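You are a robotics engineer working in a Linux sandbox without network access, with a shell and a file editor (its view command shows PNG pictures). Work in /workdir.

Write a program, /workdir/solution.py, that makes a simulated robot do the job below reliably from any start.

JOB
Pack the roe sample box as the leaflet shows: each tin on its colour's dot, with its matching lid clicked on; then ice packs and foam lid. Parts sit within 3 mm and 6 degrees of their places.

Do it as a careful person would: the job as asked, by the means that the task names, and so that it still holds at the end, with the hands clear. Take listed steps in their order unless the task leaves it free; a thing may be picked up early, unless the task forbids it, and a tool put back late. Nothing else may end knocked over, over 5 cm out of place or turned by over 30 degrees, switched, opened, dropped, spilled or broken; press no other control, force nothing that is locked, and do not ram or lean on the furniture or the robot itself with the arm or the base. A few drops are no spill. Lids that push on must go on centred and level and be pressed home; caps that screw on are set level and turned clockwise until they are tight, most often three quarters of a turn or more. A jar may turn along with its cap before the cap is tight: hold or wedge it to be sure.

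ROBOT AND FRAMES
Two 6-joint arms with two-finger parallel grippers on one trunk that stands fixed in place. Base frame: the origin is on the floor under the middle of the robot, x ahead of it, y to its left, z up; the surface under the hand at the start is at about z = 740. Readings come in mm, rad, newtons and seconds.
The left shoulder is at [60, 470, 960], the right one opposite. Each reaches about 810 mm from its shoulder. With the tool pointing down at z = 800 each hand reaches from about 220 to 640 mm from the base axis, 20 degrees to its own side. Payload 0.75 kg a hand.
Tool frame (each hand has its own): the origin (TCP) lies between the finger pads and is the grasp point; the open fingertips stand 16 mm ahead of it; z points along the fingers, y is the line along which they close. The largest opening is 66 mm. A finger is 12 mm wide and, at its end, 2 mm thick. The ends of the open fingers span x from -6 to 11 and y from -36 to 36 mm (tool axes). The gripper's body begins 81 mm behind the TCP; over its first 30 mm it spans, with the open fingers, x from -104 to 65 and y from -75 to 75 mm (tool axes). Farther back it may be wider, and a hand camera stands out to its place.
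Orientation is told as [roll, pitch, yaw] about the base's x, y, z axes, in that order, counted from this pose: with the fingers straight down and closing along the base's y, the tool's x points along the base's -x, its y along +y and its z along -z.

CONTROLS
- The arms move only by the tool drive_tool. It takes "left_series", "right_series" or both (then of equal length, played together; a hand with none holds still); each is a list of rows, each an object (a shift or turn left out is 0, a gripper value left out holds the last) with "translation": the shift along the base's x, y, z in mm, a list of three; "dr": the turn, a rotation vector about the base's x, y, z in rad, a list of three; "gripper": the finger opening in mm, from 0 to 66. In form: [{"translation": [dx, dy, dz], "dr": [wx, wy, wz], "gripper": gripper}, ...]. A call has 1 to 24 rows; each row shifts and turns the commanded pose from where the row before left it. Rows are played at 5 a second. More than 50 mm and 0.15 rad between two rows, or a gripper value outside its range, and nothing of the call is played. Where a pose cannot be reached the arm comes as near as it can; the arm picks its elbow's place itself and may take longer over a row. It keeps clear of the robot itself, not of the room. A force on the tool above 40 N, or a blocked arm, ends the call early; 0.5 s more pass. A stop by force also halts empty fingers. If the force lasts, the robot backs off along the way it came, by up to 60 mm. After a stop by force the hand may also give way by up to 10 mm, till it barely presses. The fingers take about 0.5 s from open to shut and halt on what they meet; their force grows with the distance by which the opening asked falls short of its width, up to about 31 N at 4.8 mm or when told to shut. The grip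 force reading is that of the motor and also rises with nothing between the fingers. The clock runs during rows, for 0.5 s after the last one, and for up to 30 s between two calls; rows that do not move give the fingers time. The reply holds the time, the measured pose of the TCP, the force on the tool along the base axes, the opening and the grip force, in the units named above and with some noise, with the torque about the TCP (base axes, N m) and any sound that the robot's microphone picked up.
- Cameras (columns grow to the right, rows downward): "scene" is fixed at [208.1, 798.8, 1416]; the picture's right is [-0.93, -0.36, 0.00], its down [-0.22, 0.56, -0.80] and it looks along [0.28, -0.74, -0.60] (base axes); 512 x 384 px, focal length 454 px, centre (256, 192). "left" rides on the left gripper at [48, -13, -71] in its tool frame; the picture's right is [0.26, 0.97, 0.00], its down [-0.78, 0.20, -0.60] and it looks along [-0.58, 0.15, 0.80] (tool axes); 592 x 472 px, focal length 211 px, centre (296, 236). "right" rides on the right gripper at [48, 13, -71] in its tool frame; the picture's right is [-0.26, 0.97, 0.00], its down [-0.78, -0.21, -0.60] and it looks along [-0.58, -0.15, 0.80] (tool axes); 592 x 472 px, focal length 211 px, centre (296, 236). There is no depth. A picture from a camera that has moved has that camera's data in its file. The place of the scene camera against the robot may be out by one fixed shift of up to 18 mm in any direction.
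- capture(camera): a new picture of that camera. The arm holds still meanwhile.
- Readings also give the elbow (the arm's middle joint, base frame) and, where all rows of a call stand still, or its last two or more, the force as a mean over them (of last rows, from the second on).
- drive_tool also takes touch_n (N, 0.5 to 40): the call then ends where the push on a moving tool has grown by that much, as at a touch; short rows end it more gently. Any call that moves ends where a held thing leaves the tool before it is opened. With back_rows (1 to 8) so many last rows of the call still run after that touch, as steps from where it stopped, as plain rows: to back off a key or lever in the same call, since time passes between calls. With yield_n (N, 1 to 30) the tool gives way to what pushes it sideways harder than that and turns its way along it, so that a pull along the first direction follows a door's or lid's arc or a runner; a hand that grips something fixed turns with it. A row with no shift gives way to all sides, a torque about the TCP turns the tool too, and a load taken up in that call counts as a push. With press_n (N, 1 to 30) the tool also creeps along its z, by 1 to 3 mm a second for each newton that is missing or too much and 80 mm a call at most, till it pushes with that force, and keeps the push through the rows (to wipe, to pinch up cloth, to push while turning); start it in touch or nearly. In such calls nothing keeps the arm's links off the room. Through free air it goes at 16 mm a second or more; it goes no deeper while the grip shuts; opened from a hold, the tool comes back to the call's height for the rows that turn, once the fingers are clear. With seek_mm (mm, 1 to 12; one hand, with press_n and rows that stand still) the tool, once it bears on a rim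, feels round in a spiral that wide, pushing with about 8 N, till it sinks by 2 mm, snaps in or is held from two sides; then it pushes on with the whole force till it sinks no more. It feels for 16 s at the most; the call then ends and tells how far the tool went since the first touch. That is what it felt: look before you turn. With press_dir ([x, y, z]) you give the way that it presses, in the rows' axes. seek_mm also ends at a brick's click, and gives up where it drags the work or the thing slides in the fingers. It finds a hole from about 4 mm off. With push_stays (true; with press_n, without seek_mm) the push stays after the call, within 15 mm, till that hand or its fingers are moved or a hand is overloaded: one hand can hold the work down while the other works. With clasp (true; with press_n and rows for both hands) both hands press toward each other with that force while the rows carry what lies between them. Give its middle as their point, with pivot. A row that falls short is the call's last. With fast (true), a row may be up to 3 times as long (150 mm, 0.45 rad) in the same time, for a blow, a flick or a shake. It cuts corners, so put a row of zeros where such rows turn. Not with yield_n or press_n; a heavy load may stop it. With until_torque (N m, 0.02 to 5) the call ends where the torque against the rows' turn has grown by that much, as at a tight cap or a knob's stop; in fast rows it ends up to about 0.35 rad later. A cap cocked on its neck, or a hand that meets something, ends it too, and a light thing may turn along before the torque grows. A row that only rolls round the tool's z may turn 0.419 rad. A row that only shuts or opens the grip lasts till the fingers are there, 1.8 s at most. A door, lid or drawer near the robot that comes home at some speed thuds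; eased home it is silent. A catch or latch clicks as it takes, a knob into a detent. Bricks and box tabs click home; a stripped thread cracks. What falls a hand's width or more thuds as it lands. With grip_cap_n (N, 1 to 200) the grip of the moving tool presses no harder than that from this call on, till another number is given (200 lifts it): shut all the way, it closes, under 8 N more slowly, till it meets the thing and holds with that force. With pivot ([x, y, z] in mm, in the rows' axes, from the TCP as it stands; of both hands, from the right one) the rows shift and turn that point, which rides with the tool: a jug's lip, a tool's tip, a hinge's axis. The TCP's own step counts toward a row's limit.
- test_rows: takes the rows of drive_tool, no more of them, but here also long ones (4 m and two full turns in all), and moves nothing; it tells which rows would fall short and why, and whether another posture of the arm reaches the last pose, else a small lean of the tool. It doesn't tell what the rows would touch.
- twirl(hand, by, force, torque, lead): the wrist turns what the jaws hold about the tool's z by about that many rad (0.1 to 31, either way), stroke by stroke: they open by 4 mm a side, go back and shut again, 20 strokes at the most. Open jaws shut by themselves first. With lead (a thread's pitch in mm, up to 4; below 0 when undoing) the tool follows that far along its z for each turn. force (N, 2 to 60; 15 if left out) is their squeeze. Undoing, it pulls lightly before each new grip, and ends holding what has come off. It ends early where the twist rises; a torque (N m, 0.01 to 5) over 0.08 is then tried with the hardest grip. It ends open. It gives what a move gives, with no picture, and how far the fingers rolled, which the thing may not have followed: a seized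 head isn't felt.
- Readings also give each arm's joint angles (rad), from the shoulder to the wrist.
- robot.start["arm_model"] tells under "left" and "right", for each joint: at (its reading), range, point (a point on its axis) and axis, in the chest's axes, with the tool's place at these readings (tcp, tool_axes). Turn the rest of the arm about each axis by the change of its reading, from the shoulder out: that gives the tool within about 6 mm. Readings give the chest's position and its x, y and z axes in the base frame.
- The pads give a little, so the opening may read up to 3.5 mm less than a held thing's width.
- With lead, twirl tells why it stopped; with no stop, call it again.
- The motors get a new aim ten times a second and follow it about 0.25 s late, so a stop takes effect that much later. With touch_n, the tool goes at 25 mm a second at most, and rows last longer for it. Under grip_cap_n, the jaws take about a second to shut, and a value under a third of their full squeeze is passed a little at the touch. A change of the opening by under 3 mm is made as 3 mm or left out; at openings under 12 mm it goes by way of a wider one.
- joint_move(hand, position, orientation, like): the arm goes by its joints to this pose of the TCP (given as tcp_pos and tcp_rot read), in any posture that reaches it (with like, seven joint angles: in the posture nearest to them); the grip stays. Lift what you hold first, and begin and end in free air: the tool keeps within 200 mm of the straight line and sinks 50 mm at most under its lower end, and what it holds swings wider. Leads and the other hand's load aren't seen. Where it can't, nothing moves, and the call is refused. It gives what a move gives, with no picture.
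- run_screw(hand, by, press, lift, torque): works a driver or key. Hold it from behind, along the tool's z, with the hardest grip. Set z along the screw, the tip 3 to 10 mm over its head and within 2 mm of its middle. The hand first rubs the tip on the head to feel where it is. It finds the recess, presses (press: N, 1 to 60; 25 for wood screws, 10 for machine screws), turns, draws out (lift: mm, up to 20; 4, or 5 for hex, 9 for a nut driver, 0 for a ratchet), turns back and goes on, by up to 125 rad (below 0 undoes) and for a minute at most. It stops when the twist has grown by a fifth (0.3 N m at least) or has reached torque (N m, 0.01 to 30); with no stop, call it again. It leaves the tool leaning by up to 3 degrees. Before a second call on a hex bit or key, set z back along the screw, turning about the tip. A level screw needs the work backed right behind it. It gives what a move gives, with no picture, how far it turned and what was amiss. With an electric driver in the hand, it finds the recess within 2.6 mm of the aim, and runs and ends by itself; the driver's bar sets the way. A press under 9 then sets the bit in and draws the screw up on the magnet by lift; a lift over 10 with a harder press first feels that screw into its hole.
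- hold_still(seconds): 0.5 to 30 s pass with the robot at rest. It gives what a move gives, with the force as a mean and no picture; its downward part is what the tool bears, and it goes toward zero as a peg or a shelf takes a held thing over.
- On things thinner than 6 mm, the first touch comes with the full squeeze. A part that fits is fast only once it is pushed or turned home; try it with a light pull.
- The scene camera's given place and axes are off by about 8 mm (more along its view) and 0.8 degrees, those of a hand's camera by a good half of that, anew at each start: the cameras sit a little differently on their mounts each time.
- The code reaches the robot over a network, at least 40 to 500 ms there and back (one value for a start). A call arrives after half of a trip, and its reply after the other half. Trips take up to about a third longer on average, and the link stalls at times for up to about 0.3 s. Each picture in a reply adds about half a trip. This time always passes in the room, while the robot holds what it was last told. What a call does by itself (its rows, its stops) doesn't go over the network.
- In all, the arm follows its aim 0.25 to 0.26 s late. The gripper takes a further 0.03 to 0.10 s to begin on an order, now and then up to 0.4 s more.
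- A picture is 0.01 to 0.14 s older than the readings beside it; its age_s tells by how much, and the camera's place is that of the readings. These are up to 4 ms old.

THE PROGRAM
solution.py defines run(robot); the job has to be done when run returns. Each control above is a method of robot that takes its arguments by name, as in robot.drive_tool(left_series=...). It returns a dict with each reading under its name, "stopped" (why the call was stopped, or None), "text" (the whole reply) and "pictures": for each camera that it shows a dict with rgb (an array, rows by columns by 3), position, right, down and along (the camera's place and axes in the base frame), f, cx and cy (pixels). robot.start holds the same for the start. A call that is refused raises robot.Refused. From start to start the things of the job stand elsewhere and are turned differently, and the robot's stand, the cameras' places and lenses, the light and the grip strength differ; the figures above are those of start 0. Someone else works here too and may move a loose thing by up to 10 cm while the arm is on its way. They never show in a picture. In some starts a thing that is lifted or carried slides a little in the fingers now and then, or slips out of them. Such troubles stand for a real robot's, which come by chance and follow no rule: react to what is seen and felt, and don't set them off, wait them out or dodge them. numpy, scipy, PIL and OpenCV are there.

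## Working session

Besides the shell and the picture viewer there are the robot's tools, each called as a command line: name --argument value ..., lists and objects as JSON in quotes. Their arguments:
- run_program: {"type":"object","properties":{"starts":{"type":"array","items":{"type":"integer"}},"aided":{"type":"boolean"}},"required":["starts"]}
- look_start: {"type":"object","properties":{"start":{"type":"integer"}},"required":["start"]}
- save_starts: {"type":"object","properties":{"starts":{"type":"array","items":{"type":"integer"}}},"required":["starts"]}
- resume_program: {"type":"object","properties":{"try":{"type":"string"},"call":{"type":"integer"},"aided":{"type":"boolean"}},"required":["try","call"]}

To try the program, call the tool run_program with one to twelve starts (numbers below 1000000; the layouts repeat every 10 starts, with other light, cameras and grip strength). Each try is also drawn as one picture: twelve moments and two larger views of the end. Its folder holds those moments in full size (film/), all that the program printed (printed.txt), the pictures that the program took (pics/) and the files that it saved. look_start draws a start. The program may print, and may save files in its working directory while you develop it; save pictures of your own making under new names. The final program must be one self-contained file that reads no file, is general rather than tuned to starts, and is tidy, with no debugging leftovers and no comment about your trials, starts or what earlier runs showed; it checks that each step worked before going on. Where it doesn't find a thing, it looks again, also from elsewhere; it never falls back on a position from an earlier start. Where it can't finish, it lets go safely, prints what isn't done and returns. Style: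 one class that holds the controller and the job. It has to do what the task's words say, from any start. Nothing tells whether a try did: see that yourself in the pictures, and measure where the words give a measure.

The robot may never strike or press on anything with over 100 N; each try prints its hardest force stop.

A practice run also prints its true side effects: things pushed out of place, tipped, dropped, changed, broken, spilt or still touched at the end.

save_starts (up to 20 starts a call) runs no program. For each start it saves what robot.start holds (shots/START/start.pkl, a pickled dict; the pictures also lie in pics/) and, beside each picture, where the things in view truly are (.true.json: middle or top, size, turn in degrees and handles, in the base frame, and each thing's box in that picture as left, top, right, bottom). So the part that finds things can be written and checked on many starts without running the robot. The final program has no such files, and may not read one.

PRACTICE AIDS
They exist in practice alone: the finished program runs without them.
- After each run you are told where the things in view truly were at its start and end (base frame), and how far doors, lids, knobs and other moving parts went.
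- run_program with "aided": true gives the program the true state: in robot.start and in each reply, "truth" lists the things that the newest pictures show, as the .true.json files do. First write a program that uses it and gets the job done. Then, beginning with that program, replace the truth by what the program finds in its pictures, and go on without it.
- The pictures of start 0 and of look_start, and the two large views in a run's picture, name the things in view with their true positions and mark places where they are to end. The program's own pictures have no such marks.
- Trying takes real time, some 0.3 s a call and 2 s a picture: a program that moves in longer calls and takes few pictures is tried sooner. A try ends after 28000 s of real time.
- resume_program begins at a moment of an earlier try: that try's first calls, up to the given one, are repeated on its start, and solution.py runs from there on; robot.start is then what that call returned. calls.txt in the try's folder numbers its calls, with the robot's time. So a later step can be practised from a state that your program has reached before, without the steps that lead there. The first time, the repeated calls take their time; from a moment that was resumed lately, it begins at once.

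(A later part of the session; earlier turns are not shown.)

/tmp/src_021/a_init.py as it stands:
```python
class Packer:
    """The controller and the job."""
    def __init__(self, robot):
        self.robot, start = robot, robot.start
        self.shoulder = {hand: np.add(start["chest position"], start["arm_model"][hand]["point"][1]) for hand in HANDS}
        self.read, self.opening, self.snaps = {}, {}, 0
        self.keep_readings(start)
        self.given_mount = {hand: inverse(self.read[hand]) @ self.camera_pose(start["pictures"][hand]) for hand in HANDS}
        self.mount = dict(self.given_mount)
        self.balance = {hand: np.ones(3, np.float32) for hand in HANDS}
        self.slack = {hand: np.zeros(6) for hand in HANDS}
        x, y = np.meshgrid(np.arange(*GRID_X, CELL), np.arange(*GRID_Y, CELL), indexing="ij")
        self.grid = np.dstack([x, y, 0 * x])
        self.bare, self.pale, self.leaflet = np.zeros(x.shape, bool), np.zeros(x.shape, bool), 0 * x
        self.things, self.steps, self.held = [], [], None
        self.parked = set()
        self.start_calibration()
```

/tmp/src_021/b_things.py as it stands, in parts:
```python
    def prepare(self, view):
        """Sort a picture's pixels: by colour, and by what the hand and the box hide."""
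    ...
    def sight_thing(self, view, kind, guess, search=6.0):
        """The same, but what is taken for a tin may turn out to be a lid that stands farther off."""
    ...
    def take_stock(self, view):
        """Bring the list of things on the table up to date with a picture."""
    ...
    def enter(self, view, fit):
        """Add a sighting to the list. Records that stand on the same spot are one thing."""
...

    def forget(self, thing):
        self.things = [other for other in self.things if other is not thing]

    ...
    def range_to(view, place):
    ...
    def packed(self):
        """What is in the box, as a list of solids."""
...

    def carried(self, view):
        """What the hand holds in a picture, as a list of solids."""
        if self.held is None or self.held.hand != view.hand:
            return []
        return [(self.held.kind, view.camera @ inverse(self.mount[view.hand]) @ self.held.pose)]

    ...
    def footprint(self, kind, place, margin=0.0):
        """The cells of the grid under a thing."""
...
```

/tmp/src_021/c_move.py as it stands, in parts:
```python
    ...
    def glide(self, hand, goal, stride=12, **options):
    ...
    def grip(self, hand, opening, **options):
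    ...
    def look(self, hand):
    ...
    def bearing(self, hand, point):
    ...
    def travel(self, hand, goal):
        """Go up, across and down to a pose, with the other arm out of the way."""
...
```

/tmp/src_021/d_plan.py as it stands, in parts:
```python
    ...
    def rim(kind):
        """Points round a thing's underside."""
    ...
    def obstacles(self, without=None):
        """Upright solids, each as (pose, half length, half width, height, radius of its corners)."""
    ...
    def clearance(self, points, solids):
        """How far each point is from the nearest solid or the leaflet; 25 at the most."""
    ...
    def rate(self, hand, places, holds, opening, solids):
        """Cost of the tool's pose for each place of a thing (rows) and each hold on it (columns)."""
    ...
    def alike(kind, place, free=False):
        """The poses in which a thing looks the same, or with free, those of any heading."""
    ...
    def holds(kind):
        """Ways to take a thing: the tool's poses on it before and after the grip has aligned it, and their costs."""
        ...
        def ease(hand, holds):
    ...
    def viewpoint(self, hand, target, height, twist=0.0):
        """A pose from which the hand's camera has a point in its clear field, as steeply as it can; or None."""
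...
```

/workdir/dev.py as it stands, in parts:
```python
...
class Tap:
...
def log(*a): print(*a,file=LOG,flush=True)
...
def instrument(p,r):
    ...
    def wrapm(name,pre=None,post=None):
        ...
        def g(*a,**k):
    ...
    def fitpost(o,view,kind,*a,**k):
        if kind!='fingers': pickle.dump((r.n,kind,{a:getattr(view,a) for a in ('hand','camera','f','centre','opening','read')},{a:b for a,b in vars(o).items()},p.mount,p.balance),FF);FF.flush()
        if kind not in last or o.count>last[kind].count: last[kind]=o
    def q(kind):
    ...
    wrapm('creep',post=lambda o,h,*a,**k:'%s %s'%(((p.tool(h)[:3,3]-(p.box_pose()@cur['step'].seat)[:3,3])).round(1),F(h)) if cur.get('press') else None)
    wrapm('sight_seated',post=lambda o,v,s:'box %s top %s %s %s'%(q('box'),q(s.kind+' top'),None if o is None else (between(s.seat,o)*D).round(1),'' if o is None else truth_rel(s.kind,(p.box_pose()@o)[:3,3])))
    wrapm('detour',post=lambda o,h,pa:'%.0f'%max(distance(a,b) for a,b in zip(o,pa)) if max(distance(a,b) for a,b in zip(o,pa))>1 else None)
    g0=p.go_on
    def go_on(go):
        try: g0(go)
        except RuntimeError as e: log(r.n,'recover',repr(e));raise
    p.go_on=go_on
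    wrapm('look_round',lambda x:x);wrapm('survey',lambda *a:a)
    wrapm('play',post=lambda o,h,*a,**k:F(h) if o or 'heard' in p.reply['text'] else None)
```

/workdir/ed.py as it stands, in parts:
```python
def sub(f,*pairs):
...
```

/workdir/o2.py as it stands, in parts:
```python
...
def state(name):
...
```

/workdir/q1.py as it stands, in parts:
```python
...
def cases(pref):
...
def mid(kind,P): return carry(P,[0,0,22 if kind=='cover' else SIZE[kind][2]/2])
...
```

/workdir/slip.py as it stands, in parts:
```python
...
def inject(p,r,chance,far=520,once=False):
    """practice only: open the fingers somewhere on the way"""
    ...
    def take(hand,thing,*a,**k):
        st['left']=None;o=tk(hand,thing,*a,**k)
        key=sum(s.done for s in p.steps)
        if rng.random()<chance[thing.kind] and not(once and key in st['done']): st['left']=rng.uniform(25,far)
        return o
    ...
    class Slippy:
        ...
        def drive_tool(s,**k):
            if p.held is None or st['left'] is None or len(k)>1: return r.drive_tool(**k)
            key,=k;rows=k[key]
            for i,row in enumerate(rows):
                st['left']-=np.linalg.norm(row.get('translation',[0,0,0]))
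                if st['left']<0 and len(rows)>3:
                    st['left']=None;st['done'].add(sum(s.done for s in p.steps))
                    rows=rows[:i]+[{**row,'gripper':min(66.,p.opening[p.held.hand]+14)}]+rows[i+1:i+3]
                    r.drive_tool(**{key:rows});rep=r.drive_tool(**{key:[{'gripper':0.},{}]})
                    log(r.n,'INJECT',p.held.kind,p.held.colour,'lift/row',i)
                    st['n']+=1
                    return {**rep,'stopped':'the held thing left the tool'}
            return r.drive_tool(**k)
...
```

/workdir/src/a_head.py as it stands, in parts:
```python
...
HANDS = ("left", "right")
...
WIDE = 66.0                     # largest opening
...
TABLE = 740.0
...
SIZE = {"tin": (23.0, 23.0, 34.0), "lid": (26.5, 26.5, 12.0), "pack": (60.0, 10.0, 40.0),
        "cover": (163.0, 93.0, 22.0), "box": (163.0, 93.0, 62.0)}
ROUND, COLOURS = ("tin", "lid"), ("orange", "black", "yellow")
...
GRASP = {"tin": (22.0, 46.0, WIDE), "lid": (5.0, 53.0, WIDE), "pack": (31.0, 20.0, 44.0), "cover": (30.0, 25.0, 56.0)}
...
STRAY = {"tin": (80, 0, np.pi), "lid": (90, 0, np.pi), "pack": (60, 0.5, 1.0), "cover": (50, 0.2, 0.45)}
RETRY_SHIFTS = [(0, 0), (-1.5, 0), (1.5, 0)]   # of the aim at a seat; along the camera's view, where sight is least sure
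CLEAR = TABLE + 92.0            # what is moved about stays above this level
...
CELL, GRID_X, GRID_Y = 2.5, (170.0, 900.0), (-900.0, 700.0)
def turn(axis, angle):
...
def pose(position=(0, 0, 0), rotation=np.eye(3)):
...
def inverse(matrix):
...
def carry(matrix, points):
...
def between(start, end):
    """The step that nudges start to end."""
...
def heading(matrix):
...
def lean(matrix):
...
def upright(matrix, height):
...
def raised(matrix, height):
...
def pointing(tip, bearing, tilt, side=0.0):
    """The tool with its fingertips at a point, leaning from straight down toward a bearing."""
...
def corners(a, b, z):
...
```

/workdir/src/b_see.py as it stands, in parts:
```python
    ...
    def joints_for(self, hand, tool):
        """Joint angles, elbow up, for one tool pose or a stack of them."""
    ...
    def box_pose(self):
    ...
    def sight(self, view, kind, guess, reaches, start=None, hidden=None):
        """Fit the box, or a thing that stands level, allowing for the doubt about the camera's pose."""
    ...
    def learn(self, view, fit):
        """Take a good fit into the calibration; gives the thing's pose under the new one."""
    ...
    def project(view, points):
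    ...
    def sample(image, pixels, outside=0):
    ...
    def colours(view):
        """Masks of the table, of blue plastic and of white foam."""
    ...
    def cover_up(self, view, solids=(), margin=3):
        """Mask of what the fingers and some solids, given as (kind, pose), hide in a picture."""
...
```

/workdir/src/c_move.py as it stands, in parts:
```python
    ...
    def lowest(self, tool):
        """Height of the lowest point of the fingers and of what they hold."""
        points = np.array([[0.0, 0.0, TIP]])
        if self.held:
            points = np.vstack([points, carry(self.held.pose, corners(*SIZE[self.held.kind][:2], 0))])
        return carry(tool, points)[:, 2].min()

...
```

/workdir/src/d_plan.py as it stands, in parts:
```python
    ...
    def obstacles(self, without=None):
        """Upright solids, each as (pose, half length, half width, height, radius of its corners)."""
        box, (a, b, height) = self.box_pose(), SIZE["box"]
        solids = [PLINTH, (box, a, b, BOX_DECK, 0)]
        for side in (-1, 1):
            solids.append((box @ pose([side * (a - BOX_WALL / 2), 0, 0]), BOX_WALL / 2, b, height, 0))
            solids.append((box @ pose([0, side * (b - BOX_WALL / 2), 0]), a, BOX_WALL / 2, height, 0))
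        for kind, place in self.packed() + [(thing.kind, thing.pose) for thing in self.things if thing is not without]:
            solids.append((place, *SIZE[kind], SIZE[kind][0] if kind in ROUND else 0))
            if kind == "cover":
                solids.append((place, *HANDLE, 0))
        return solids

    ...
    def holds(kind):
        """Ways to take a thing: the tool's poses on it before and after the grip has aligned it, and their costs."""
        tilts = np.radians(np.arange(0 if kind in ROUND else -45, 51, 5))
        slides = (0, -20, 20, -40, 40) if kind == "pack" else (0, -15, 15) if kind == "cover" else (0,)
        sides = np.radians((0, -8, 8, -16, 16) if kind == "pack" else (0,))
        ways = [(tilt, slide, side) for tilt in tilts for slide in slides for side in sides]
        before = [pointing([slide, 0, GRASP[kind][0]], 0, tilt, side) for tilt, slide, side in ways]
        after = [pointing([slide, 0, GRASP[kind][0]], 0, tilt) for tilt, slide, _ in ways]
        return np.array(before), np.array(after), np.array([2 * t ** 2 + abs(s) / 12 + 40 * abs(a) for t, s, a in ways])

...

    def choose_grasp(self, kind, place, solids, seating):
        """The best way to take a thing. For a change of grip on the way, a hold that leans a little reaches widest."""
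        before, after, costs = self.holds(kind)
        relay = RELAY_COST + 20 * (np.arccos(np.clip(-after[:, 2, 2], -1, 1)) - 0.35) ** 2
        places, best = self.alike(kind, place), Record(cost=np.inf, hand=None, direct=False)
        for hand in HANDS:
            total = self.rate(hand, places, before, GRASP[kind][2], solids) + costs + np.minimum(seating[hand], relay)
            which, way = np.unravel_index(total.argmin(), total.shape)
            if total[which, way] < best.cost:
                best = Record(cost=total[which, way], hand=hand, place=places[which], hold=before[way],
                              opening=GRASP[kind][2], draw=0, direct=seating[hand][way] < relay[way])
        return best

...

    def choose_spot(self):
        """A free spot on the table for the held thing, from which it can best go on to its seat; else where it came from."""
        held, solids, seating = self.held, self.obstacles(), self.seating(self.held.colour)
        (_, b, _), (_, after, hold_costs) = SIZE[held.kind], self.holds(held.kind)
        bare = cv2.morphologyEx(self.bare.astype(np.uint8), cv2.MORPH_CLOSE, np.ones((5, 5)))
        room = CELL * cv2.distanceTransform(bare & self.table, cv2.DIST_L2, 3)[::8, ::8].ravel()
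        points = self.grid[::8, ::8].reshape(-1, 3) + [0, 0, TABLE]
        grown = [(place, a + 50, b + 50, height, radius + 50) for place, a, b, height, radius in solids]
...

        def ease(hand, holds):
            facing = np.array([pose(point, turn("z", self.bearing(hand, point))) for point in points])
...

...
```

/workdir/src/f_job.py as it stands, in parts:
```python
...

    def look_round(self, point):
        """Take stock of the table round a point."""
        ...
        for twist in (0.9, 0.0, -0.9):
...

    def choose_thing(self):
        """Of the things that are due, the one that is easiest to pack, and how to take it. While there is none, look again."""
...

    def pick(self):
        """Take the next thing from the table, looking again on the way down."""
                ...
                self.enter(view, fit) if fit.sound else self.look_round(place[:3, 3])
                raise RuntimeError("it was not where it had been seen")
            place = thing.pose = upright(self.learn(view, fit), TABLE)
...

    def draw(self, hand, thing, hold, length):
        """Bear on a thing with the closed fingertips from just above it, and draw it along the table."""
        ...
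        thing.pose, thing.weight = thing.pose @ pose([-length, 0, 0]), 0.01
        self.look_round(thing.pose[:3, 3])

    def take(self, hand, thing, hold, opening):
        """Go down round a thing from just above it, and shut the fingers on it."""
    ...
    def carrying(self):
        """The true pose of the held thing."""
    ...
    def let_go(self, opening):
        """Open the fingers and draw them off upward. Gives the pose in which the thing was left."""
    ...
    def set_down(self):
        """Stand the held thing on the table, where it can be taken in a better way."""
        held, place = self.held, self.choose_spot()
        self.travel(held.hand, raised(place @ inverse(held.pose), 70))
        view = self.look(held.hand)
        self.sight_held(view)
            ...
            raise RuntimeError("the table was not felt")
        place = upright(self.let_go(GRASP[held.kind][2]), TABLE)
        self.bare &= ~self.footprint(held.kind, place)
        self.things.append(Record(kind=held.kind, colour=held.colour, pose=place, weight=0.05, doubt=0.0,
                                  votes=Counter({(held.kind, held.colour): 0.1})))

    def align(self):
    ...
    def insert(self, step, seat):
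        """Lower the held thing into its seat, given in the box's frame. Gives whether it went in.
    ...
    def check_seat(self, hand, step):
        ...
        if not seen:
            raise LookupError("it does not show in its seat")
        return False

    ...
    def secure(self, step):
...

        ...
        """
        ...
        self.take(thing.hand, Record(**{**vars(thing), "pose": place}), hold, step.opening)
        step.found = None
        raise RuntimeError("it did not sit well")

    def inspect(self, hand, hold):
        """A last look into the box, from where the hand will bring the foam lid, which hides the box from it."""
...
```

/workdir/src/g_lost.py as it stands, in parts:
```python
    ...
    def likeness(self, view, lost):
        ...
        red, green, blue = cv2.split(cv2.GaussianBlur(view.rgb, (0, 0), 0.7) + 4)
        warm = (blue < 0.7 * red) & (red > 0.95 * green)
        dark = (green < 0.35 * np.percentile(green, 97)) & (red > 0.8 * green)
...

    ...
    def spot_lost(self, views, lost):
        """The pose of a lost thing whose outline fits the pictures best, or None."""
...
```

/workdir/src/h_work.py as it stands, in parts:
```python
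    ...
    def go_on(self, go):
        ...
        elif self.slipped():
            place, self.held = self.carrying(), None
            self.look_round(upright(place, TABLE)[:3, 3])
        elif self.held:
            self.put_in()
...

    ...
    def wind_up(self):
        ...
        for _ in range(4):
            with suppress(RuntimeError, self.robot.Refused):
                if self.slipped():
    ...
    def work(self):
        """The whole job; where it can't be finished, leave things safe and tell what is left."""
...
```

View /workdir/v/a.png

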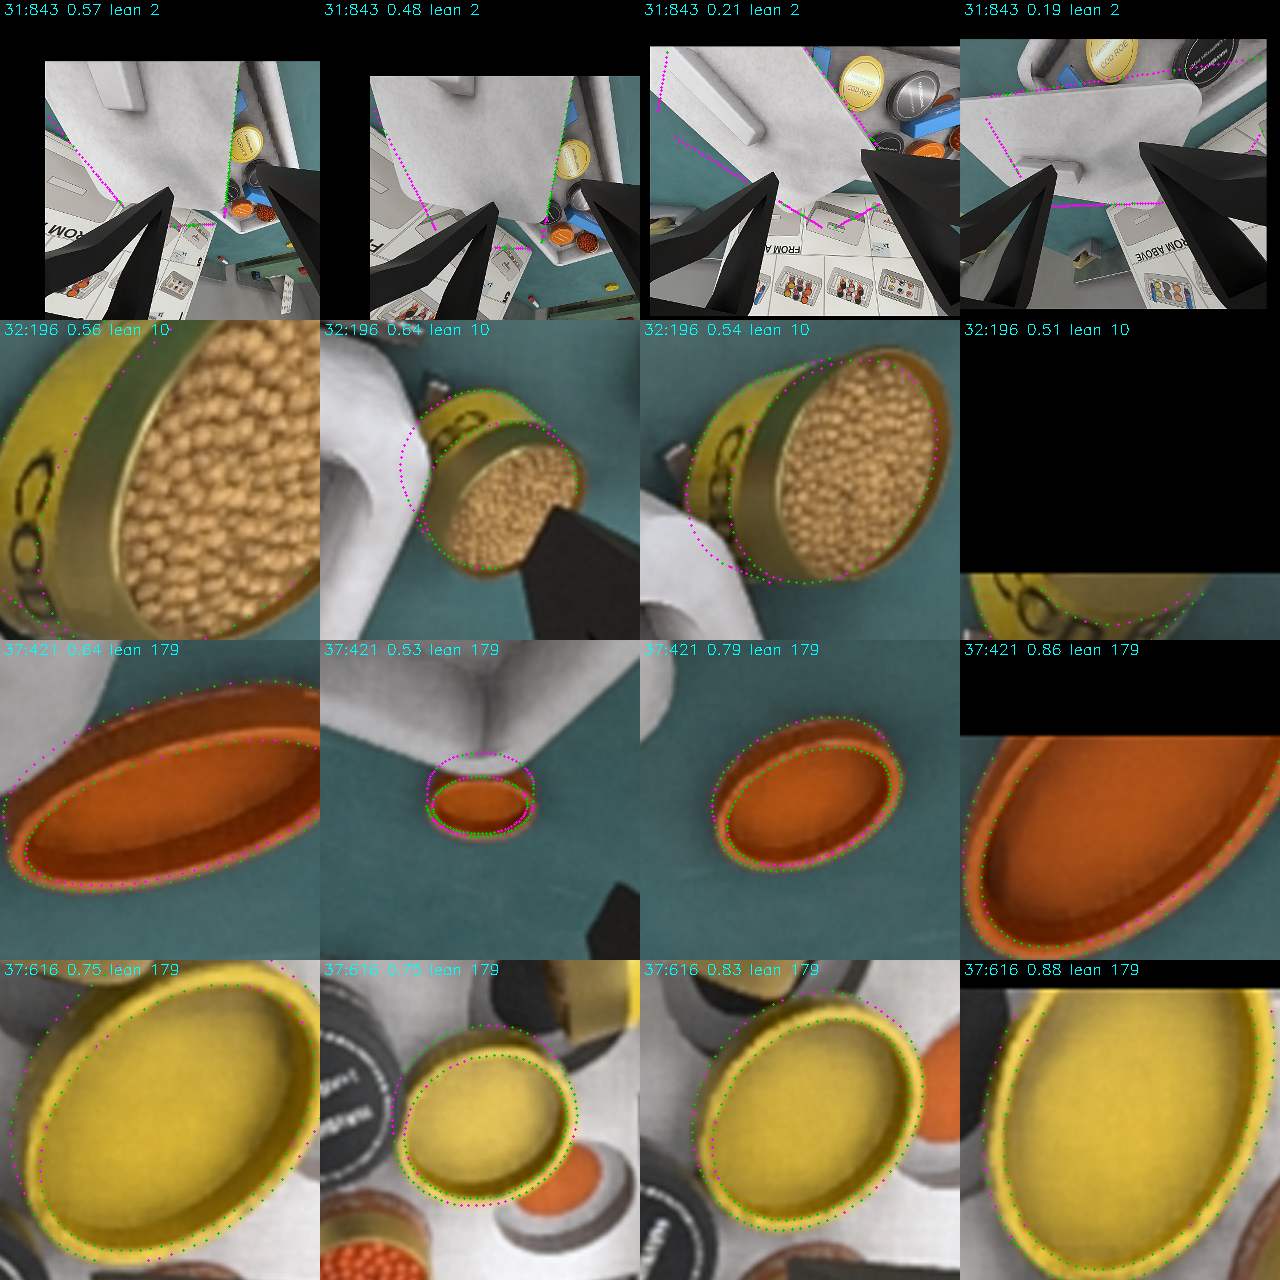

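```bash
cd /workdir && cat >> src/g_lost.py <<'E'

    def grain(self, view, place):
        """How large the top of a tin shows in a picture, and how grainy it is."""
        x, y = np.meshgrid(*[np.arange(-12.0, 12.1)] * 2)
        pixels = self.project(view, carry(place, np.dstack([x, y, 0 * x + SIZE["tin"][2] - 1])))
        eye = carry(inverse(place), view.camera[:3, 3]) - [0, 0, SIZE["tin"][2]]
        shown = not self.sample(view.hidden, pixels, 1).any()
        patch = np.log(self.sample(view.rgb.sum(2), pixels) + 30)
        fine = cv2.GaussianBlur(patch, (0, 0), 0.7) - cv2.GaussianBlur(patch, (0, 0), 1.5)
        return shown * eye[2] / np.linalg.norm(eye) ** 2, np.median(abs(fine[3:-3, 3:-3]))
E
sed -i 's/warm = (blue < 0.7 \* red) & (red > 0.95 \* green)/warm = blue < 0.7 * red/' src/g_lost.py
cat > q4.py <<'E'
from q1 import *
for k,(name,ok,c,tilt,p,lost,V) in enumerate(cases(sys.argv[1])):
    if lost.kind!='tin' or str(k%2) not in sys.argv[2:]: continue
    R=p.spot_lost(V,lost);first=np.linalg.norm(mid('tin',R[0][1])-c) if R else -1;R=[g for g in R if np.linalg.norm(mid(lost.kind,g[1])-c)<15]
    if not R: print(name,'none');continue
    P=R[0][1];P=P if lean(P)<1.57 else P@pose([0,0,34],turn('x',np.pi))
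    print(name,lost.colour,'tilt',tilt,'lean %.0f'%np.degrees(lean(P)),'first %.0f'%first,'m %.0f'%R[0][0],[s for s,_ in R[0][2]],(np.array([p.grain(v,P) for v in V])*[1000,1000]).round(1).tolist())
E
export OMP_NUM_THREADS=1; (python3 q4.py 022 0 > /tmp/a0 &  python3 q4.py 022 1 > /tmp/a1; wait); sort /tmp/a0 /tmp/a1
```

```text
30:153 yellow tilt 180 lean 4 first 3 m 219 [0.82, 0.8, 0.85, 1.0] [[0.0, 5.2], [4.7, 0.6], [5.7, 0.7], [0.0, 2.1]]
30:195 yellow tilt 180 lean 1 first 3 m 250 [0.86, 0.86, 0.73, 0.84] [[6.0, 1.9], [6.1, 5.1], [5.7, 3.3], [5.7, 1.8]]
30:217 black tilt 0 lean 1 first 3 m 324 [1.0, 1.0, 0.93, 0.95] [[5.0, 65.3], [4.9, 55.7], [5.0, 62.1], [5.1, 74.4]]
30:237 black tilt 0 lean 1 first 3 m 358 [0.89, 0.89, 0.93, 0.86] [[4.7, 60.2], [4.9, 79.8], [4.6, 81.0], [4.7, 93.3]]
31:121 black tilt 0 lean 0 first 1 m 222 [0.96, 0.78, 0.87, 0.9] [[4.0, 91.2], [4.4, 58.8], [0.0, 0.0], [0.0, 0.0]]
31:174 orange tilt 0 lean 0 first 1 m 317 [0.89, 0.87, 0.9, 0.78] [[7.4, 77.8], [2.6, 71.1], [0.0, 65.0], [4.7, 76.2]]
31:196 orange tilt 0 lean 1 first 2 m 238 [0.79, 0.88, 0.84, 0.0] [[0.0, 0.0], [3.1, 50.5], [4.5, 67.8], [4.0, 86.2]]
31:306 yellow tilt 0 lean 1 first 1 m 347 [0.95, 0.88, 0.82, 0.91] [[6.1, 58.7], [5.9, 60.7], [5.6, 49.0], [5.7, 46.1]]
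31:327 black tilt 0 lean 0 first 3 m 371 [0.9, 0.91, 0.89, 0.91] [[4.8, 85.6], [4.9, 93.2], [4.5, 95.7], [4.5, 104.3]]
32:196 yellow tilt 19 lean 10 first 3 m 68 [0.6, 0.58, 0.53, 0.6] [[5.3, 38.5], [0.0, 22.6], [4.3, 25.2], [0.0, 0.0]]
32:249 black tilt 0 lean 1 first 1 m 251 [0.92, 0.75, 0.88, 0.97] [[0.0, 84.4], [0.0, 57.8], [5.9, 86.4], [6.5, 113.1]]
33:118 orange tilt 0 lean 2 first 3 m 359 [0.93, 0.91, 0.92, 0.84] [[6.8, 77.6], [4.7, 98.1], [4.9, 90.3], [4.6, 90.0]]
33:180 black tilt 117 lean 79 first 61 m -27 [0.54, 0.44, 0.0, 0.41] [[-1.0, 3.8], [-0.0, 4.8], [0.1, 29.6], [0.0, 0.0]]
33:203 yellow tilt 0 lean 1 first 1 m 344 [0.83, 0.92, 0.93, 0.86] [[5.5, 56.9], [2.6, 26.2], [4.1, 41.2], [5.0, 40.5]]
33:295 yellow tilt 0 lean 1 first 265 m 86 [0.77, 0.92, 0.0, 0.0] [[0.0, 0.0], [0.0, 0.0], [0.0, 0.0], [1.6, 34.8]]
34:114 yellow tilt 0 lean 1 first 1 m 281 [0.97, 0.99, 0.91, 0.85] [[6.5, 38.4], [4.9, 37.2], [5.2, 36.9], [5.1, 33.3]]
34:135 yellow tilt 0 lean 1 first 109 m 202 [0.84, 0.87, 0.0, 0.85] [[5.0, 44.1], [0.0, 82.8], [4.7, 38.8], [0.0, 0.0]]
34:242 yellow tilt 0 lean 2 first 1 m 317 [0.81, 0.78, 0.91, 0.87] [[5.3, 40.5], [4.7, 26.8], [4.5, 23.6], [4.5, 23.9]]
34:264 yellow tilt 0 lean 1 first 98 m 157 [0.88, 0.87, 0.0, 0.96] [[0.0, 0.0], [5.0, 51.3], [0.0, 0.0], [0.0, 0.0]]
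34:307 none
34:94 yellow tilt 0 lean 1 first 2 m 288 [0.82, 0.96, 0.97, 0.94] [[6.3, 44.7], [4.7, 30.4], [5.0, 40.3], [5.1, 37.4]]
37:112 orange tilt 92 lean 79 first 5 m -24 [0.69, 0.28, 0.35, 0.0] [[-0.4, 23.2], [-0.0, 2.5], [-0.3, 25.1], [0.0, 0.0]]
37:133 orange tilt 0 lean 2 first 12 m 306 [0.97, 1.0, 1.0, 0.84] [[5.4, 70.9], [4.9, 71.4], [5.1, 75.0], [5.2, 79.9]]
37:154 orange tilt 0 lean 2 first 2 m 245 [0.74, 0.8, 0.98, 0.81] [[4.6, 80.1], [2.6, 37.7], [4.1, 63.2], [0.0, 93.3]]
37:232 black tilt 0 lean 0 first 6 m 377 [0.97, 0.95, 0.9, 0.81] [[5.0, 83.6], [1.8, 14.8], [3.5, 39.1], [1.3, 13.2]]
37:253 black tilt 0 lean 74 first 51 m -82 [0.41, 0.4, 0.44, 0.38] [[-1.6, 75.3], [3.4, 65.4], [3.1, 43.3], [2.1, 31.3]]
37:297 yellow tilt 0 lean 1 first 1 m 242 [0.73, 0.85, 0.82, 0.85] [[7.2, 57.6], [0.0, 35.2], [6.1, 38.6], [0.0, 0.0]]
37:319 yellow tilt 0 lean 2 first 6 m 254 [0.82, 0.79, 0.94, 0.84] [[4.8, 28.0], [4.0, 20.1], [4.4, 30.5], [0.0, 0.0]]
37:92 orange tilt 0 lean 2 first 5 m 338 [0.9, 0.97, 0.83, 0.79] [[5.6, 65.2], [4.8, 73.3], [5.0, 75.5], [4.8, 73.6]]
```

```bash
cd /workdir && cat > src/g_lost.py <<'E'

    # ------------------------------------------------------------------ what was dropped

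    def likeness(self, view, lost):
        """For each pixel, how much it speaks for a lost thing being there (-1 to 1)."""
        _, blues, pale = self.colours(view)
        red, green, blue = cv2.split(cv2.GaussianBlur(view.rgb, (0, 0), 0.7) + 4)
        warm, dark = blue < 0.7 * red, (green < 0.35 * np.percentile(green, 97)) & (red > 0.8 * green)
        like = {"tin": warm | dark & (lost.colour == "black"), "lid": dark if lost.colour == "black" else warm,
                "pack": blues, "cover": pale}[lost.kind]
        known = self.cover_up(view, self.known() + [("box", self.box_pose())] * (lost.kind == "cover"), 1)
        return cv2.GaussianBlur((np.where(like, 1 - 0.6 * known, -1) * (1 - view.hidden)).astype(np.float32), (0, 0), 1.5)

    def vacant(self, kind, middles):
        """Which of some points aren't the middle of a known thing of a kind."""
        taken = [carry(place, [0, 0, SIZE[kind][2] / 2]) for other, place in self.known() if other == kind]
        return (np.linalg.norm(middles[:, None] - np.reshape(taken, (-1, 3)), axis=2) > 20).all(1)

    def guess_lost(self, lost, count=30000, kept=75):
        """Poses that fit a lost thing's colour in all pictures: many are tried at random, and the best improved."""
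        half, chance = np.array(SIZE[lost.kind]) * [1, 1, 0.5], np.random.default_rng(len(lost.views))
        hull = np.vstack([self.rim(lost.kind) + [0, 0, side * half[2]] for side in (-1, 1)])[::1 if lost.kind in ROUND else 3]
        points = np.vstack([hull * (1 - 2 / half), hull * 0.4, hull * (1 + 6 / half)])
        weights = np.repeat([1.0, 0.5, -0.8], len(hull)) / len(hull)
        signs = [self.likeness(view, lost) for view in lost.views]

        def score(middles, axes):
            cloud = points @ np.swapaxes(axes, 1, 2) + middles[:, None]
            low = cloud[:, :len(hull), 2].min(1) - TABLE
            total = sum(self.sample(sign, self.project(view, cloud)) @ weights for view, sign in zip(lost.views, signs))
            return np.where((low > -4) & (low < 72) & self.vacant(lost.kind, middles), total, -np.inf)

        def leaders(middles, scores, number):
            chosen = []
            for k in np.argsort(-scores)[:20 * number]:
                if len(chosen) < number and (np.linalg.norm(middles[chosen] - middles[k], axis=1) < 35).sum() < number / 3:
                    chosen.append(k)
            return chosen

        stray, spin, most = STRAY[lost.kind]
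        middles = lost.pose[:3, 3] + chance.normal(size=(count, 3)) * stray * chance.choice([0.4, 1.0], (count, 1))
        middles[:, 2] = TABLE + half[2] + chance.uniform(0, 64, count)
        toward, leans = chance.uniform(0, 2 * np.pi, count), most * np.clip(chance.uniform(-0.6, 1.2, count), 0, 1)
        headings = heading(lost.pose) + spin * chance.normal(size=count)
        axes = Rotation.from_euler("ZYZ", np.c_[toward, leans, headings - toward]).as_matrix()
        best = leaders(middles, score(middles, axes), 3 * kept)
        middles, axes = middles[best], axes[best]
        for size in (12, 8, 6, 4, 3, 2):
            steps = chance.normal(size=(len(best) * 40, 6)) * size * np.r_[1, 1, 1.5, [0.3 / half[0]] * 3]
            steps[::40] = 0
            tried = (np.repeat(middles, 40, 0) + steps[:, :3], Rotation.from_rotvec(steps[:, 3:]).as_matrix() @ np.repeat(axes, 40, 0))
            scores = score(*tried).reshape(-1, 40)
            middles, axes = (part[40 * np.arange(len(best)) + scores.argmax(1)] for part in tried)
        return [pose(middles[k], axes[k]) @ pose([0, 0, -half[2]]) for k in leaders(middles, scores.max(1), kept)]

    def sight_free(self, view, kind, guess, search):
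        """Fit a thing that may lie in any way, within about so many mm of a guess."""
        prior = np.diag(np.square(search * np.r_[1, 1, 1, [1 / SIZE[kind][0]] * 3]))
        span = np.clip(search / self.range_to(view, guess) * view.f / 100, 3, 16)
        fit = max((self.fit(view, kind, guess, prior, reaches, hidden=view.hidden)
                   for reaches in ((round(span), round(span * 0.6) + 1, 2, 1.5), (2, 1.5))), key=lambda one: one.count)
        fit.sound = fit.share > 0.45 and fit.shown > 0.3
        return fit

    def right_way_up(self, views, place):
        """A tin's outline is the same either way up: its top is the end that shows the grain of the roe."""
        ways, height = (place, place @ pose([0, 0, SIZE["tin"][2]], turn("x", np.pi))), SIZE["tin"][2]
        x, y = np.meshgrid(*[np.arange(-12.0, 12.1)] * 2)
        best, grainy, which = 1e-3, True, 0
        for view in views:
            for k, way in enumerate(ways):
                pixels = self.project(view, carry(way, np.dstack([x, y, 0 * x + height])))
                eye = carry(inverse(way), view.camera[:3, 3]) - [0, 0, height]
                if eye[2] / (eye @ eye) > best and not self.sample(view.hidden, pixels, 1).any():
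                    patch = np.log(self.sample(view.rgb.sum(2), pixels) + 30)
                    fine = cv2.GaussianBlur(patch, (0, 0), 0.7) - cv2.GaussianBlur(patch, (0, 0), 1.5)
                    best, grainy, which = eye[2] / (eye @ eye), np.median(abs(fine[3:-3, 3:-3])) > 0.011, k
        return ways[which if grainy else 1 - which]

    def spot_lost(self, lost):
        """The pose of a lost thing whose outline fits the pictures best, and how many more edges fit than don't."""
        best = (-np.inf, lost.pose)
        for place in self.guess_lost(lost):
            views = sorted(lost.views, key=lambda view: self.range_to(view, place))[:4]
            merits = []
            for view, search in [(view, 8) for view in views[:3]] + [(view, 2.5) for view in views[::-1]]:
                fit = self.sight_free(view, lost.kind, place, search)
                place = fit.pose if fit.sound else place
                merits.append(fit.count * (2 - 1 / max(fit.share, 0.3)))
            if self.vacant(lost.kind, carry(place, [[0, 0, SIZE[lost.kind][2] / 2]]))[0]:
                best = max(best, (sum(merits[-len(views):]), place), key=lambda one: one[0])
        return self.right_way_up(lost.views, best[1]) if lost.kind == "tin" else best[1], best[0]

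    def sight_fallen(self, view, lost, search):
        """See a fallen thing again on the way down to it."""
        view.hidden = self.cover_up(view)
        fit = self.sight_free(view, lost.kind, lost.pose, search * 0.7)
        if not fit.sound or lost.kind == "tin" and self.right_way_up([view], fit.pose) is not fit.pose:
            raise RuntimeError("it was not where it had been seen")
        return fit.pose

    def lose(self, thing, place):
        """Take note that a thing has left the hand near a pose, and lift the hand clear."""
        self.held, self.lost = None, Record(kind=thing.kind, colour=thing.colour, origin=thing.origin, pose=place, views=[])
        tool = self.tool(thing.hand)
        self.glide(thing.hand, raised(tool, max(TABLE + 180 - tool[2, 3], 0)), rest=1)

    def retrieve(self):
        """Find the lost thing and take it again; one that stands on the table is only listed. If unsure, look again."""
        lost = self.lost
        lost.views += self.look_round(lost.pose[:3, 3], 340 if lost.kind == "cover" else 250)
        lost.pose, merit = self.spot_lost(lost)
        if merit < (120 if len(lost.views) < 5 else 40):
            self.lost = lost if 0 < len(lost.views) < 10 else None
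            raise RuntimeError("it was not found where it fell")
        views, lost.views = lost.views, []
        if lean(lost.pose) < 0.1 and lost.pose[2, 3] < TABLE + 6:
            self.stand(lost, lost.pose)
            for view in views:
                self.take_stock(view)
        else:
            grasps = (self.choose_grasp(lost.kind, lost.pose, self.obstacles(), self.seating(lost.colour), opening)
                      for opening in (GRASP[lost.kind][2], GRASP[lost.kind][1] + 8))
            grasp = next((grasp for grasp in grasps if grasp.cost < np.inf), None)
            if grasp is None:
                raise LookupError("it fell where it can't be taken")
            self.approach(grasp, lost, self.sight_fallen)
            self.take(grasp.hand, lost, grasp.hold, grasp.opening)
        self.lost = None

    def turn_over(self):
        """Lean an overturned thing as near to upright as the hand can, close above a free spot, and let it topple."""
        held, hold = self.held, pointing([0, 0, 45], 0, 1.25)
        points, room = self.free_spots(held.kind)
        if not len(points):
            raise LookupError("there is no room to turn it over")
        places = np.vstack([self.alike(held.kind, pose(point)) for point in points[np.argsort(-room)[:300]]])
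        costs = self.rate(held.hand, places, hold[None], WIDE, self.obstacles())[:, 0] + np.repeat(200 / np.sort(room)[::-1][:300], 24)
        if np.isinf(costs.min()):
            raise LookupError("there is no room to turn it over")
        self.travel(held.hand, places[costs.argmin()] @ hold)
        self.lose(held, self.let_go(WIDE))
E
cat > /tmp/e.py <<'E'
from ed import *
sub('a_init.py',('self.things, self.steps, self.held = [], [], None','self.things, self.steps, self.held, self.lost = [], [], None, None'))
sub('a_head.py',('RETRY_SHIFTS =','OVERTURNED = ((90, 5), (110, 5), (135, 0), (160, 0), (180, 0))  # holds on a fallen tin or lid: lean in degrees, slide\nRETRY_SHIFTS ='))
sub('b_things.py',('''    def carried(self, view):''','''    def known(self, without=None):
        """What is in the box and on the table, as a list of solids."""
        return self.packed() + [(thing.kind, thing.pose) for thing in self.things if thing is not without]

    def carried(self, view):'''),
('''    def forget(self, thing):''','''    def stand(self, thing, place):
        """List a thing that has come to stand on the table."""
        self.bare &= ~self.footprint(thing.kind, upright(place, TABLE))
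        self.things.append(Record(kind=thing.kind, colour=thing.colour, pose=upright(place, TABLE), weight=0.05, doubt=0.0,
                                  votes=Counter({(thing.kind, thing.colour): 0.1})))

    def forget(self, thing):'''))
sub('c_move.py',('''            points = np.vstack([points, carry(self.held.pose, corners(*SIZE[self.held.kind][:2], 0))])''',
'''            a, b, height = SIZE[self.held.kind]
            points = np.vstack([points] + [carry(self.held.pose, corners(a, b, z)) for z in (0, height)])'''))
sub('d_plan.py',('in self.packed() + [(thing.kind, thing.pose) for thing in self.things if thing is not without]:','in self.known(without):'),
('''for side in sides]
        before''','''for side in sides]
        ways += [(np.radians(tilt), slide, 0) for tilt, slide in OVERTURNED if kind in ROUND]
        before'''),
('def choose_grasp(self, kind, place, solids, seating):','def choose_grasp(self, kind, place, solids, seating, opening=None):'),
('''        before, after, costs = self.holds(kind)
        relay''','''        (before, after, costs), opening = self.holds(kind), opening or GRASP[kind][2]
        relay'''),
('''            total = self.rate(hand, places, before, GRASP[kind][2], solids) + costs + np.minimum(seating[hand], relay)
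''','''            total = self.rate(hand, places, before, opening, solids) + costs + np.minimum(seating[hand], relay)
            total += 40 * abs(places[:, 2, 1:2])
'''),('opening=GRASP[kind][2], draw=0','opening=opening, draw=0'))
between('d_plan.py','    def choose_spot(self):','        def ease(','''    def free_spots(self, kind):
        """Points on the bare table, and how much room each leaves round a thing."""
        bare = cv2.morphologyEx(self.bare.astype(np.uint8), cv2.MORPH_CLOSE, np.ones((5, 5)))
        room = CELL * cv2.distanceTransform(bare & self.table, cv2.DIST_L2, 3)[::8, ::8].ravel()
        points = self.grid[::8, ::8].reshape(-1, 3) + [0, 0, TABLE]
        grown = [(place, a + 50, b + 50, height, radius + 50) for place, a, b, height, radius in self.obstacles()]
        room = np.minimum(room, self.clearance(points, grown) + 50) - SIZE[kind][1]
        return points[room > 18], room[room > 18]

    def choose_spot(self):
        """A free spot on the table for the held thing, from which it can best go on to its seat; else where it came from."""
        held, solids, seating = self.held, self.obstacles(), self.seating(self.held.colour)
        (points, room), (_, after, hold_costs) = self.free_spots(held.kind), self.holds(held.kind)
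        if not len(points):
            return held.origin

''')
between('f_job.py','    def look_round(','    def choose_thing(','''    def look_round(self, point, height=250):
        """Pictures of what is round a point, from four sides."""
        hand = min(HANDS, key=lambda one: abs(np.linalg.norm(point[:2] - self.shoulder[one][:2]) - 450))
        axes, views = turn("z", self.bearing(hand, point)), []
        for out, aside, twist in ((0, -60, -1.1), (-70, 0, 0), (50, 0, 0), (0, 60, 1.1)):
            tool = self.viewpoint(hand, np.r_[point[:2], TABLE] + axes @ [out, aside, 0], height, twist)
            if tool is not None:
                self.travel(hand, tool)
                if self.opening[hand] < WIDE - 1:
                    self.grip(hand, WIDE)
                views.append(self.look(hand))
                self.prepare(views[-1])
        return views

''')
between('f_job.py','    def pick(self):','    def draw(self','''    def approach(self, grasp, thing, sight):
        """Bring the open fingers down to just above a thing, sighting it again on the way."""
        hand, thing.pose = grasp.hand, grasp.place
        self.travel(hand, raised(thing.pose @ grasp.hold, 75))
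        self.grip(hand, WIDE)
        for search, height in ((12, 45), (5, 22), (4, None)):
            thing.pose = sight(self.look(hand), thing, search)
            if np.isinf(self.rate(hand, thing.pose[None], grasp.hold[None], grasp.opening, self.obstacles(thing))):
                raise RuntimeError("something is in the way")
            if height == 22 and grasp.opening < WIDE:
                self.grip(hand, grasp.opening)
            if height and self.glide(hand, raised(thing.pose @ grasp.hold, height), stride=8, rest=1):
                raise RuntimeError("the fingers met something")

    def sight_again(self, view, thing, search):
        """See a thing on the table again. If it has been moved, bring the list up to date."""
        place, kind, colour = thing.pose, thing.kind, thing.colour
        self.take_stock(view)
        fit = self.sight_thing(view, kind, place, search)
        if fit.sound and (fit.kind, fit.colour) == (kind, colour):
            return upright(self.learn(view, fit), TABLE)
        self.forget(thing)
        if fit.sound:
            self.enter(view, fit)
        else:
            for other in self.look_round(place[:3, 3]):
                self.take_stock(other)
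        raise RuntimeError("it was not where it had been seen")

    def pick(self):
        """Take the next thing from the table, or draw it to where it can be taken."""
        grasp, thing = self.choose_thing()
        if thing.kind == "cover":
            self.inspect(grasp.hand, grasp.hold)
        self.approach(grasp, thing, self.sight_again)
        if grasp.draw:
            self.draw(grasp.hand, thing, grasp.hold, grasp.draw)
        else:
            thing.origin = thing.pose
            self.take(grasp.hand, thing, grasp.hold, grasp.opening)
            self.forget(thing)
            self.bare |= self.footprint(thing.kind, thing.pose, 4)

''')
sub('f_job.py',('''        self.look_round(thing.pose[:3, 3])
''','''        for view in self.look_round(thing.pose[:3, 3]):
            self.take_stock(view)
'''),
('''        place = upright(self.let_go(GRASP[held.kind][2]), TABLE)
        self.bare &= ~self.footprint(held.kind, place)
        self.things.append(Record(kind=held.kind, colour=held.colour, pose=place, weight=0.05, doubt=0.0,
                                  votes=Counter({(held.kind, held.colour): 0.1})))
''','''        self.stand(held, self.let_go(GRASP[held.kind][2]))
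'''),
('''        """Stand the held thing on the table, where it can be taken in a better way."""
        held, place''','''        """Stand the held thing on the table, where it can be taken in a better way."""
        if self.held.pose[2, 2] > -0.3:
            return self.turn_over()
        held, place'''),
('''            raise LookupError("it does not show in its seat")''','''            step.found = None
            self.lose(step.thing, self.box_pose() @ step.seat)
            raise RuntimeError("it does not show in its seat")'''))
sub('h_work.py',('''            place, self.held = self.carrying(), None
            self.look_round(upright(place, TABLE)[:3, 3])
''','''            self.lose(self.held, self.carrying())
        elif self.lost:
            self.retrieve()
'''),('(RuntimeError, self.robot.Refused)','(RuntimeError, LookupError, self.robot.Refused)'))
sub('dev.py',("wrapm('look_round',lambda x:x)","""wrapm('look_round',lambda x,*a:x)
    def lostpre(l):
        import gzip,types
        d={k:v for k,v in vars(p).items() if k not in('robot','reply','grid','lost') and not isinstance(v,types.FunctionType)}
        V=[Record(**{**{k:x for k,x in vars(v).items() if k not in('masks','boxed')},'rgb':v.rgb.astype(np.float16)}) for v in l.views]
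        pickle.dump((d,Record(**{**vars(l),'views':V}),TR[-400:]),gzip.open('lost_%d.pkl.gz'%r.n,'wb',1));cur['mute']=1;return l.kind,l.colour,len(V)
    def lostpost(o,l):
        cur['mute']=0;c=carry(o[0],[0,0,22 if l.kind=='cover' else SIZE[l.kind][2]/2]);C=[t for t in TR[-40:] if {'tin':'roe tin','lid':'tin lid','pack':'pack','cover':'box lid'}[l.kind] in t['name'] and (l.colour or '') in t['name']]
        m=min(C[::-1],key=lambda t:np.linalg.norm(t['centre']-c)) if C else None
        return 'merit %.0f at %s inbox %s lean %.0f true %s'%(o[1],c.round(),carry(inverse(p.box_pose()),c).round(),np.degrees(lean(o[0])),m and (m['centre'],m['tilt']))
    TR=[]
    def capt(o,h):
        t=r.last.get('truth') or [];TR.extend(t['things'] if isinstance(t,dict) else t)
    wrapm('capture',post=capt);wrapm('spot_lost',lostpre,lostpost);wrapm('turn_over',lambda:'');wrapm('lose',lambda t,x:(t.kind,x[:3,3].round()))
    wrapm('approach',lambda g,t,s:'%s hold %.0f op %.0f cost %.1f'%(g.hand,np.degrees(np.arccos(-g.hold[2,2]*.999999)),g.opening,g.cost))
    wrapm('sight_fallen',post=lambda o,v,l,s:'%s %s'%(q(l.kind),(between(l.pose,o)*D).round(1)))"""),
("if kind!='fingers': pickle","if kind!='fingers' and not cur.get('mute'): pickle"))
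E
PYTHONPATH=/workdir python3 /tmp/e.py
cat > x7.py <<'E'
def run(robot):
    import traceback
    r=Tap(robot);p=Packer(r);instrument(p,r);st=inject(p,r,dict(tin=.6,lid=.6,pack=.8,cover=1),once=True)
    try: p.work()
    except Exception as e: log(traceback.format_exc());print(r.n,repr(e))
    print(r.n,'done',sum(s.done for s in p.steps),'slips',st['n'])
E
python3 - <<'E'
import sys;sys.path.insert(0,'/workdir')
from ed import *
sub('slip.py',("st['left']=rng.uniform(25,far)","st['left']=rng.uniform(-30,110)"),
("""            for i,row in enumerate(rows):
                st['left']-=np.linalg.norm(row.get('translation',[0,0,0]))
                if st['left']<0 and len(rows)>3:""","""            at=p.carrying()[:3,3]
            for i,row in enumerate(rows):
                at=at+row.get('translation',[0,0,0]);q=abs(carry(inverse(p.box_pose()),at)[:2])-[163,93]
                if q.max()<(80 if p.held.kind=='cover' else 25): st['left']-=np.linalg.norm(row.get('translation',[0,0,0]))
                if st['left']<0 and len(rows)>3 and i>2:"""),("rows[i+1:i+3]","rows[i+1:i+2]"))
E
python3 build.py dev.py slip.py x7.py && python3 -c "import solution" && cat > q5.py <<'E'
from o2 import *
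for n in (0,3,4,9):
    p=state(n);p.lost=None
    p.held=Record(hand='right',kind='lid',colour='black',pose=inverse(pointing([0,0,5],0,np.radians(135))),origin=np.eye(4))
    for h in HANDS:
        p.held.hand=h;out=[];p.travel=lambda h,g:out.append(g);p.lose=lambda *a:0;p.let_go=lambda o:0;t=time.time();p.turn_over();print(n,h,out[0][:3,3].round(),p.joints_for(h,out[0]),'%.1f'%(time.time()-t))
    p.held=None
    for s in p.steps[:6]: s.done=True;s.found=s.seat
    for P in (pose([350,-50,752],turn('x',np.pi)),p.box_pose()@pose([-35,0,62],turn('x',np.pi)),p.box_pose()@pose([120,20,38],turn('x',np.pi)),p.box_pose()@pose([35,0,52],turn('x',.3))):
        print([(g.hand,round(float(g.cost),1),g.hand and round(np.degrees(np.arccos(-g.hold[2,2]*.99999)))) for g in (p.choose_grasp('lid',P,p.obstacles(),p.seating('black'),o) for o in (66,61))])
E
export OMP_NUM_THREADS=1; python3 q5.py
```

```text
0 left [510. 475. 790.] [ 0.41  1.    1.39 -1.06  1.6   2.46] 0.2
0 right [ 657. -372.  790.] [ 0.42  0.96  1.48 -1.85  0.93  2.43] 0.1
[('right', 105.2, 135), ('right', 105.3, 135)]
[('right', 105.3, 135), ('right', 105.3, 135)]
[('right', 149.1, 160), ('right', 149.1, 160)]
[('right', 2.6, 5), ('right', 2.6, 5)]
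3 left [506. 575. 790.] [ 0.63  1.    1.39 -1.09  1.57  2.45] 0.2
3 right [ 562. -573.  790.] [-0.58  0.99  1.4   1.31  1.37 -2.38] 0.2
[('right', 105.9, 135), ('right', 105.9, 135)]
[('left', 105.4, 135), ('left', 105.3, 135)]
[('right', 150.4, 160), ('right', 150.4, 160)]
[('right', 3.9, 25), ('right', 3.9, 25)]
4 left [606. 275. 790.] [-0.02  1.02  1.35 -1.54  1.15  2.31] 0.2
4 right [ 582. -573.  790.] [-0.56  1.04  1.3   1.31  1.37 -2.32] 0.2
[('left', 107.3, 135), ('left', 107.4, 135)]
[('right', 105.1, 135), ('right', 105.0, 135)]
[('right', 148.7, 160), ('right', 148.6, 160)]
[('right', 2.3, 0), ('right', 2.3, 0)]
9 left [530. 435. 790.] [ 0.32  1.01  1.36 -1.12  1.55  2.42] 0.2
9 right [ 577. -728.  790.] [-0.78  1.02  1.34  1.52  1.16 -2.31] 0.1
[('right', 148.7, 160), ('right', 148.7, 160)]
[('right', 105.4, 135), ('right', 105.3, 135)]
[('right', 149.8, 160), ('right', 149.8, 160)]
[('right', 2.6, 10), ('right', 2.5, 10)]
```

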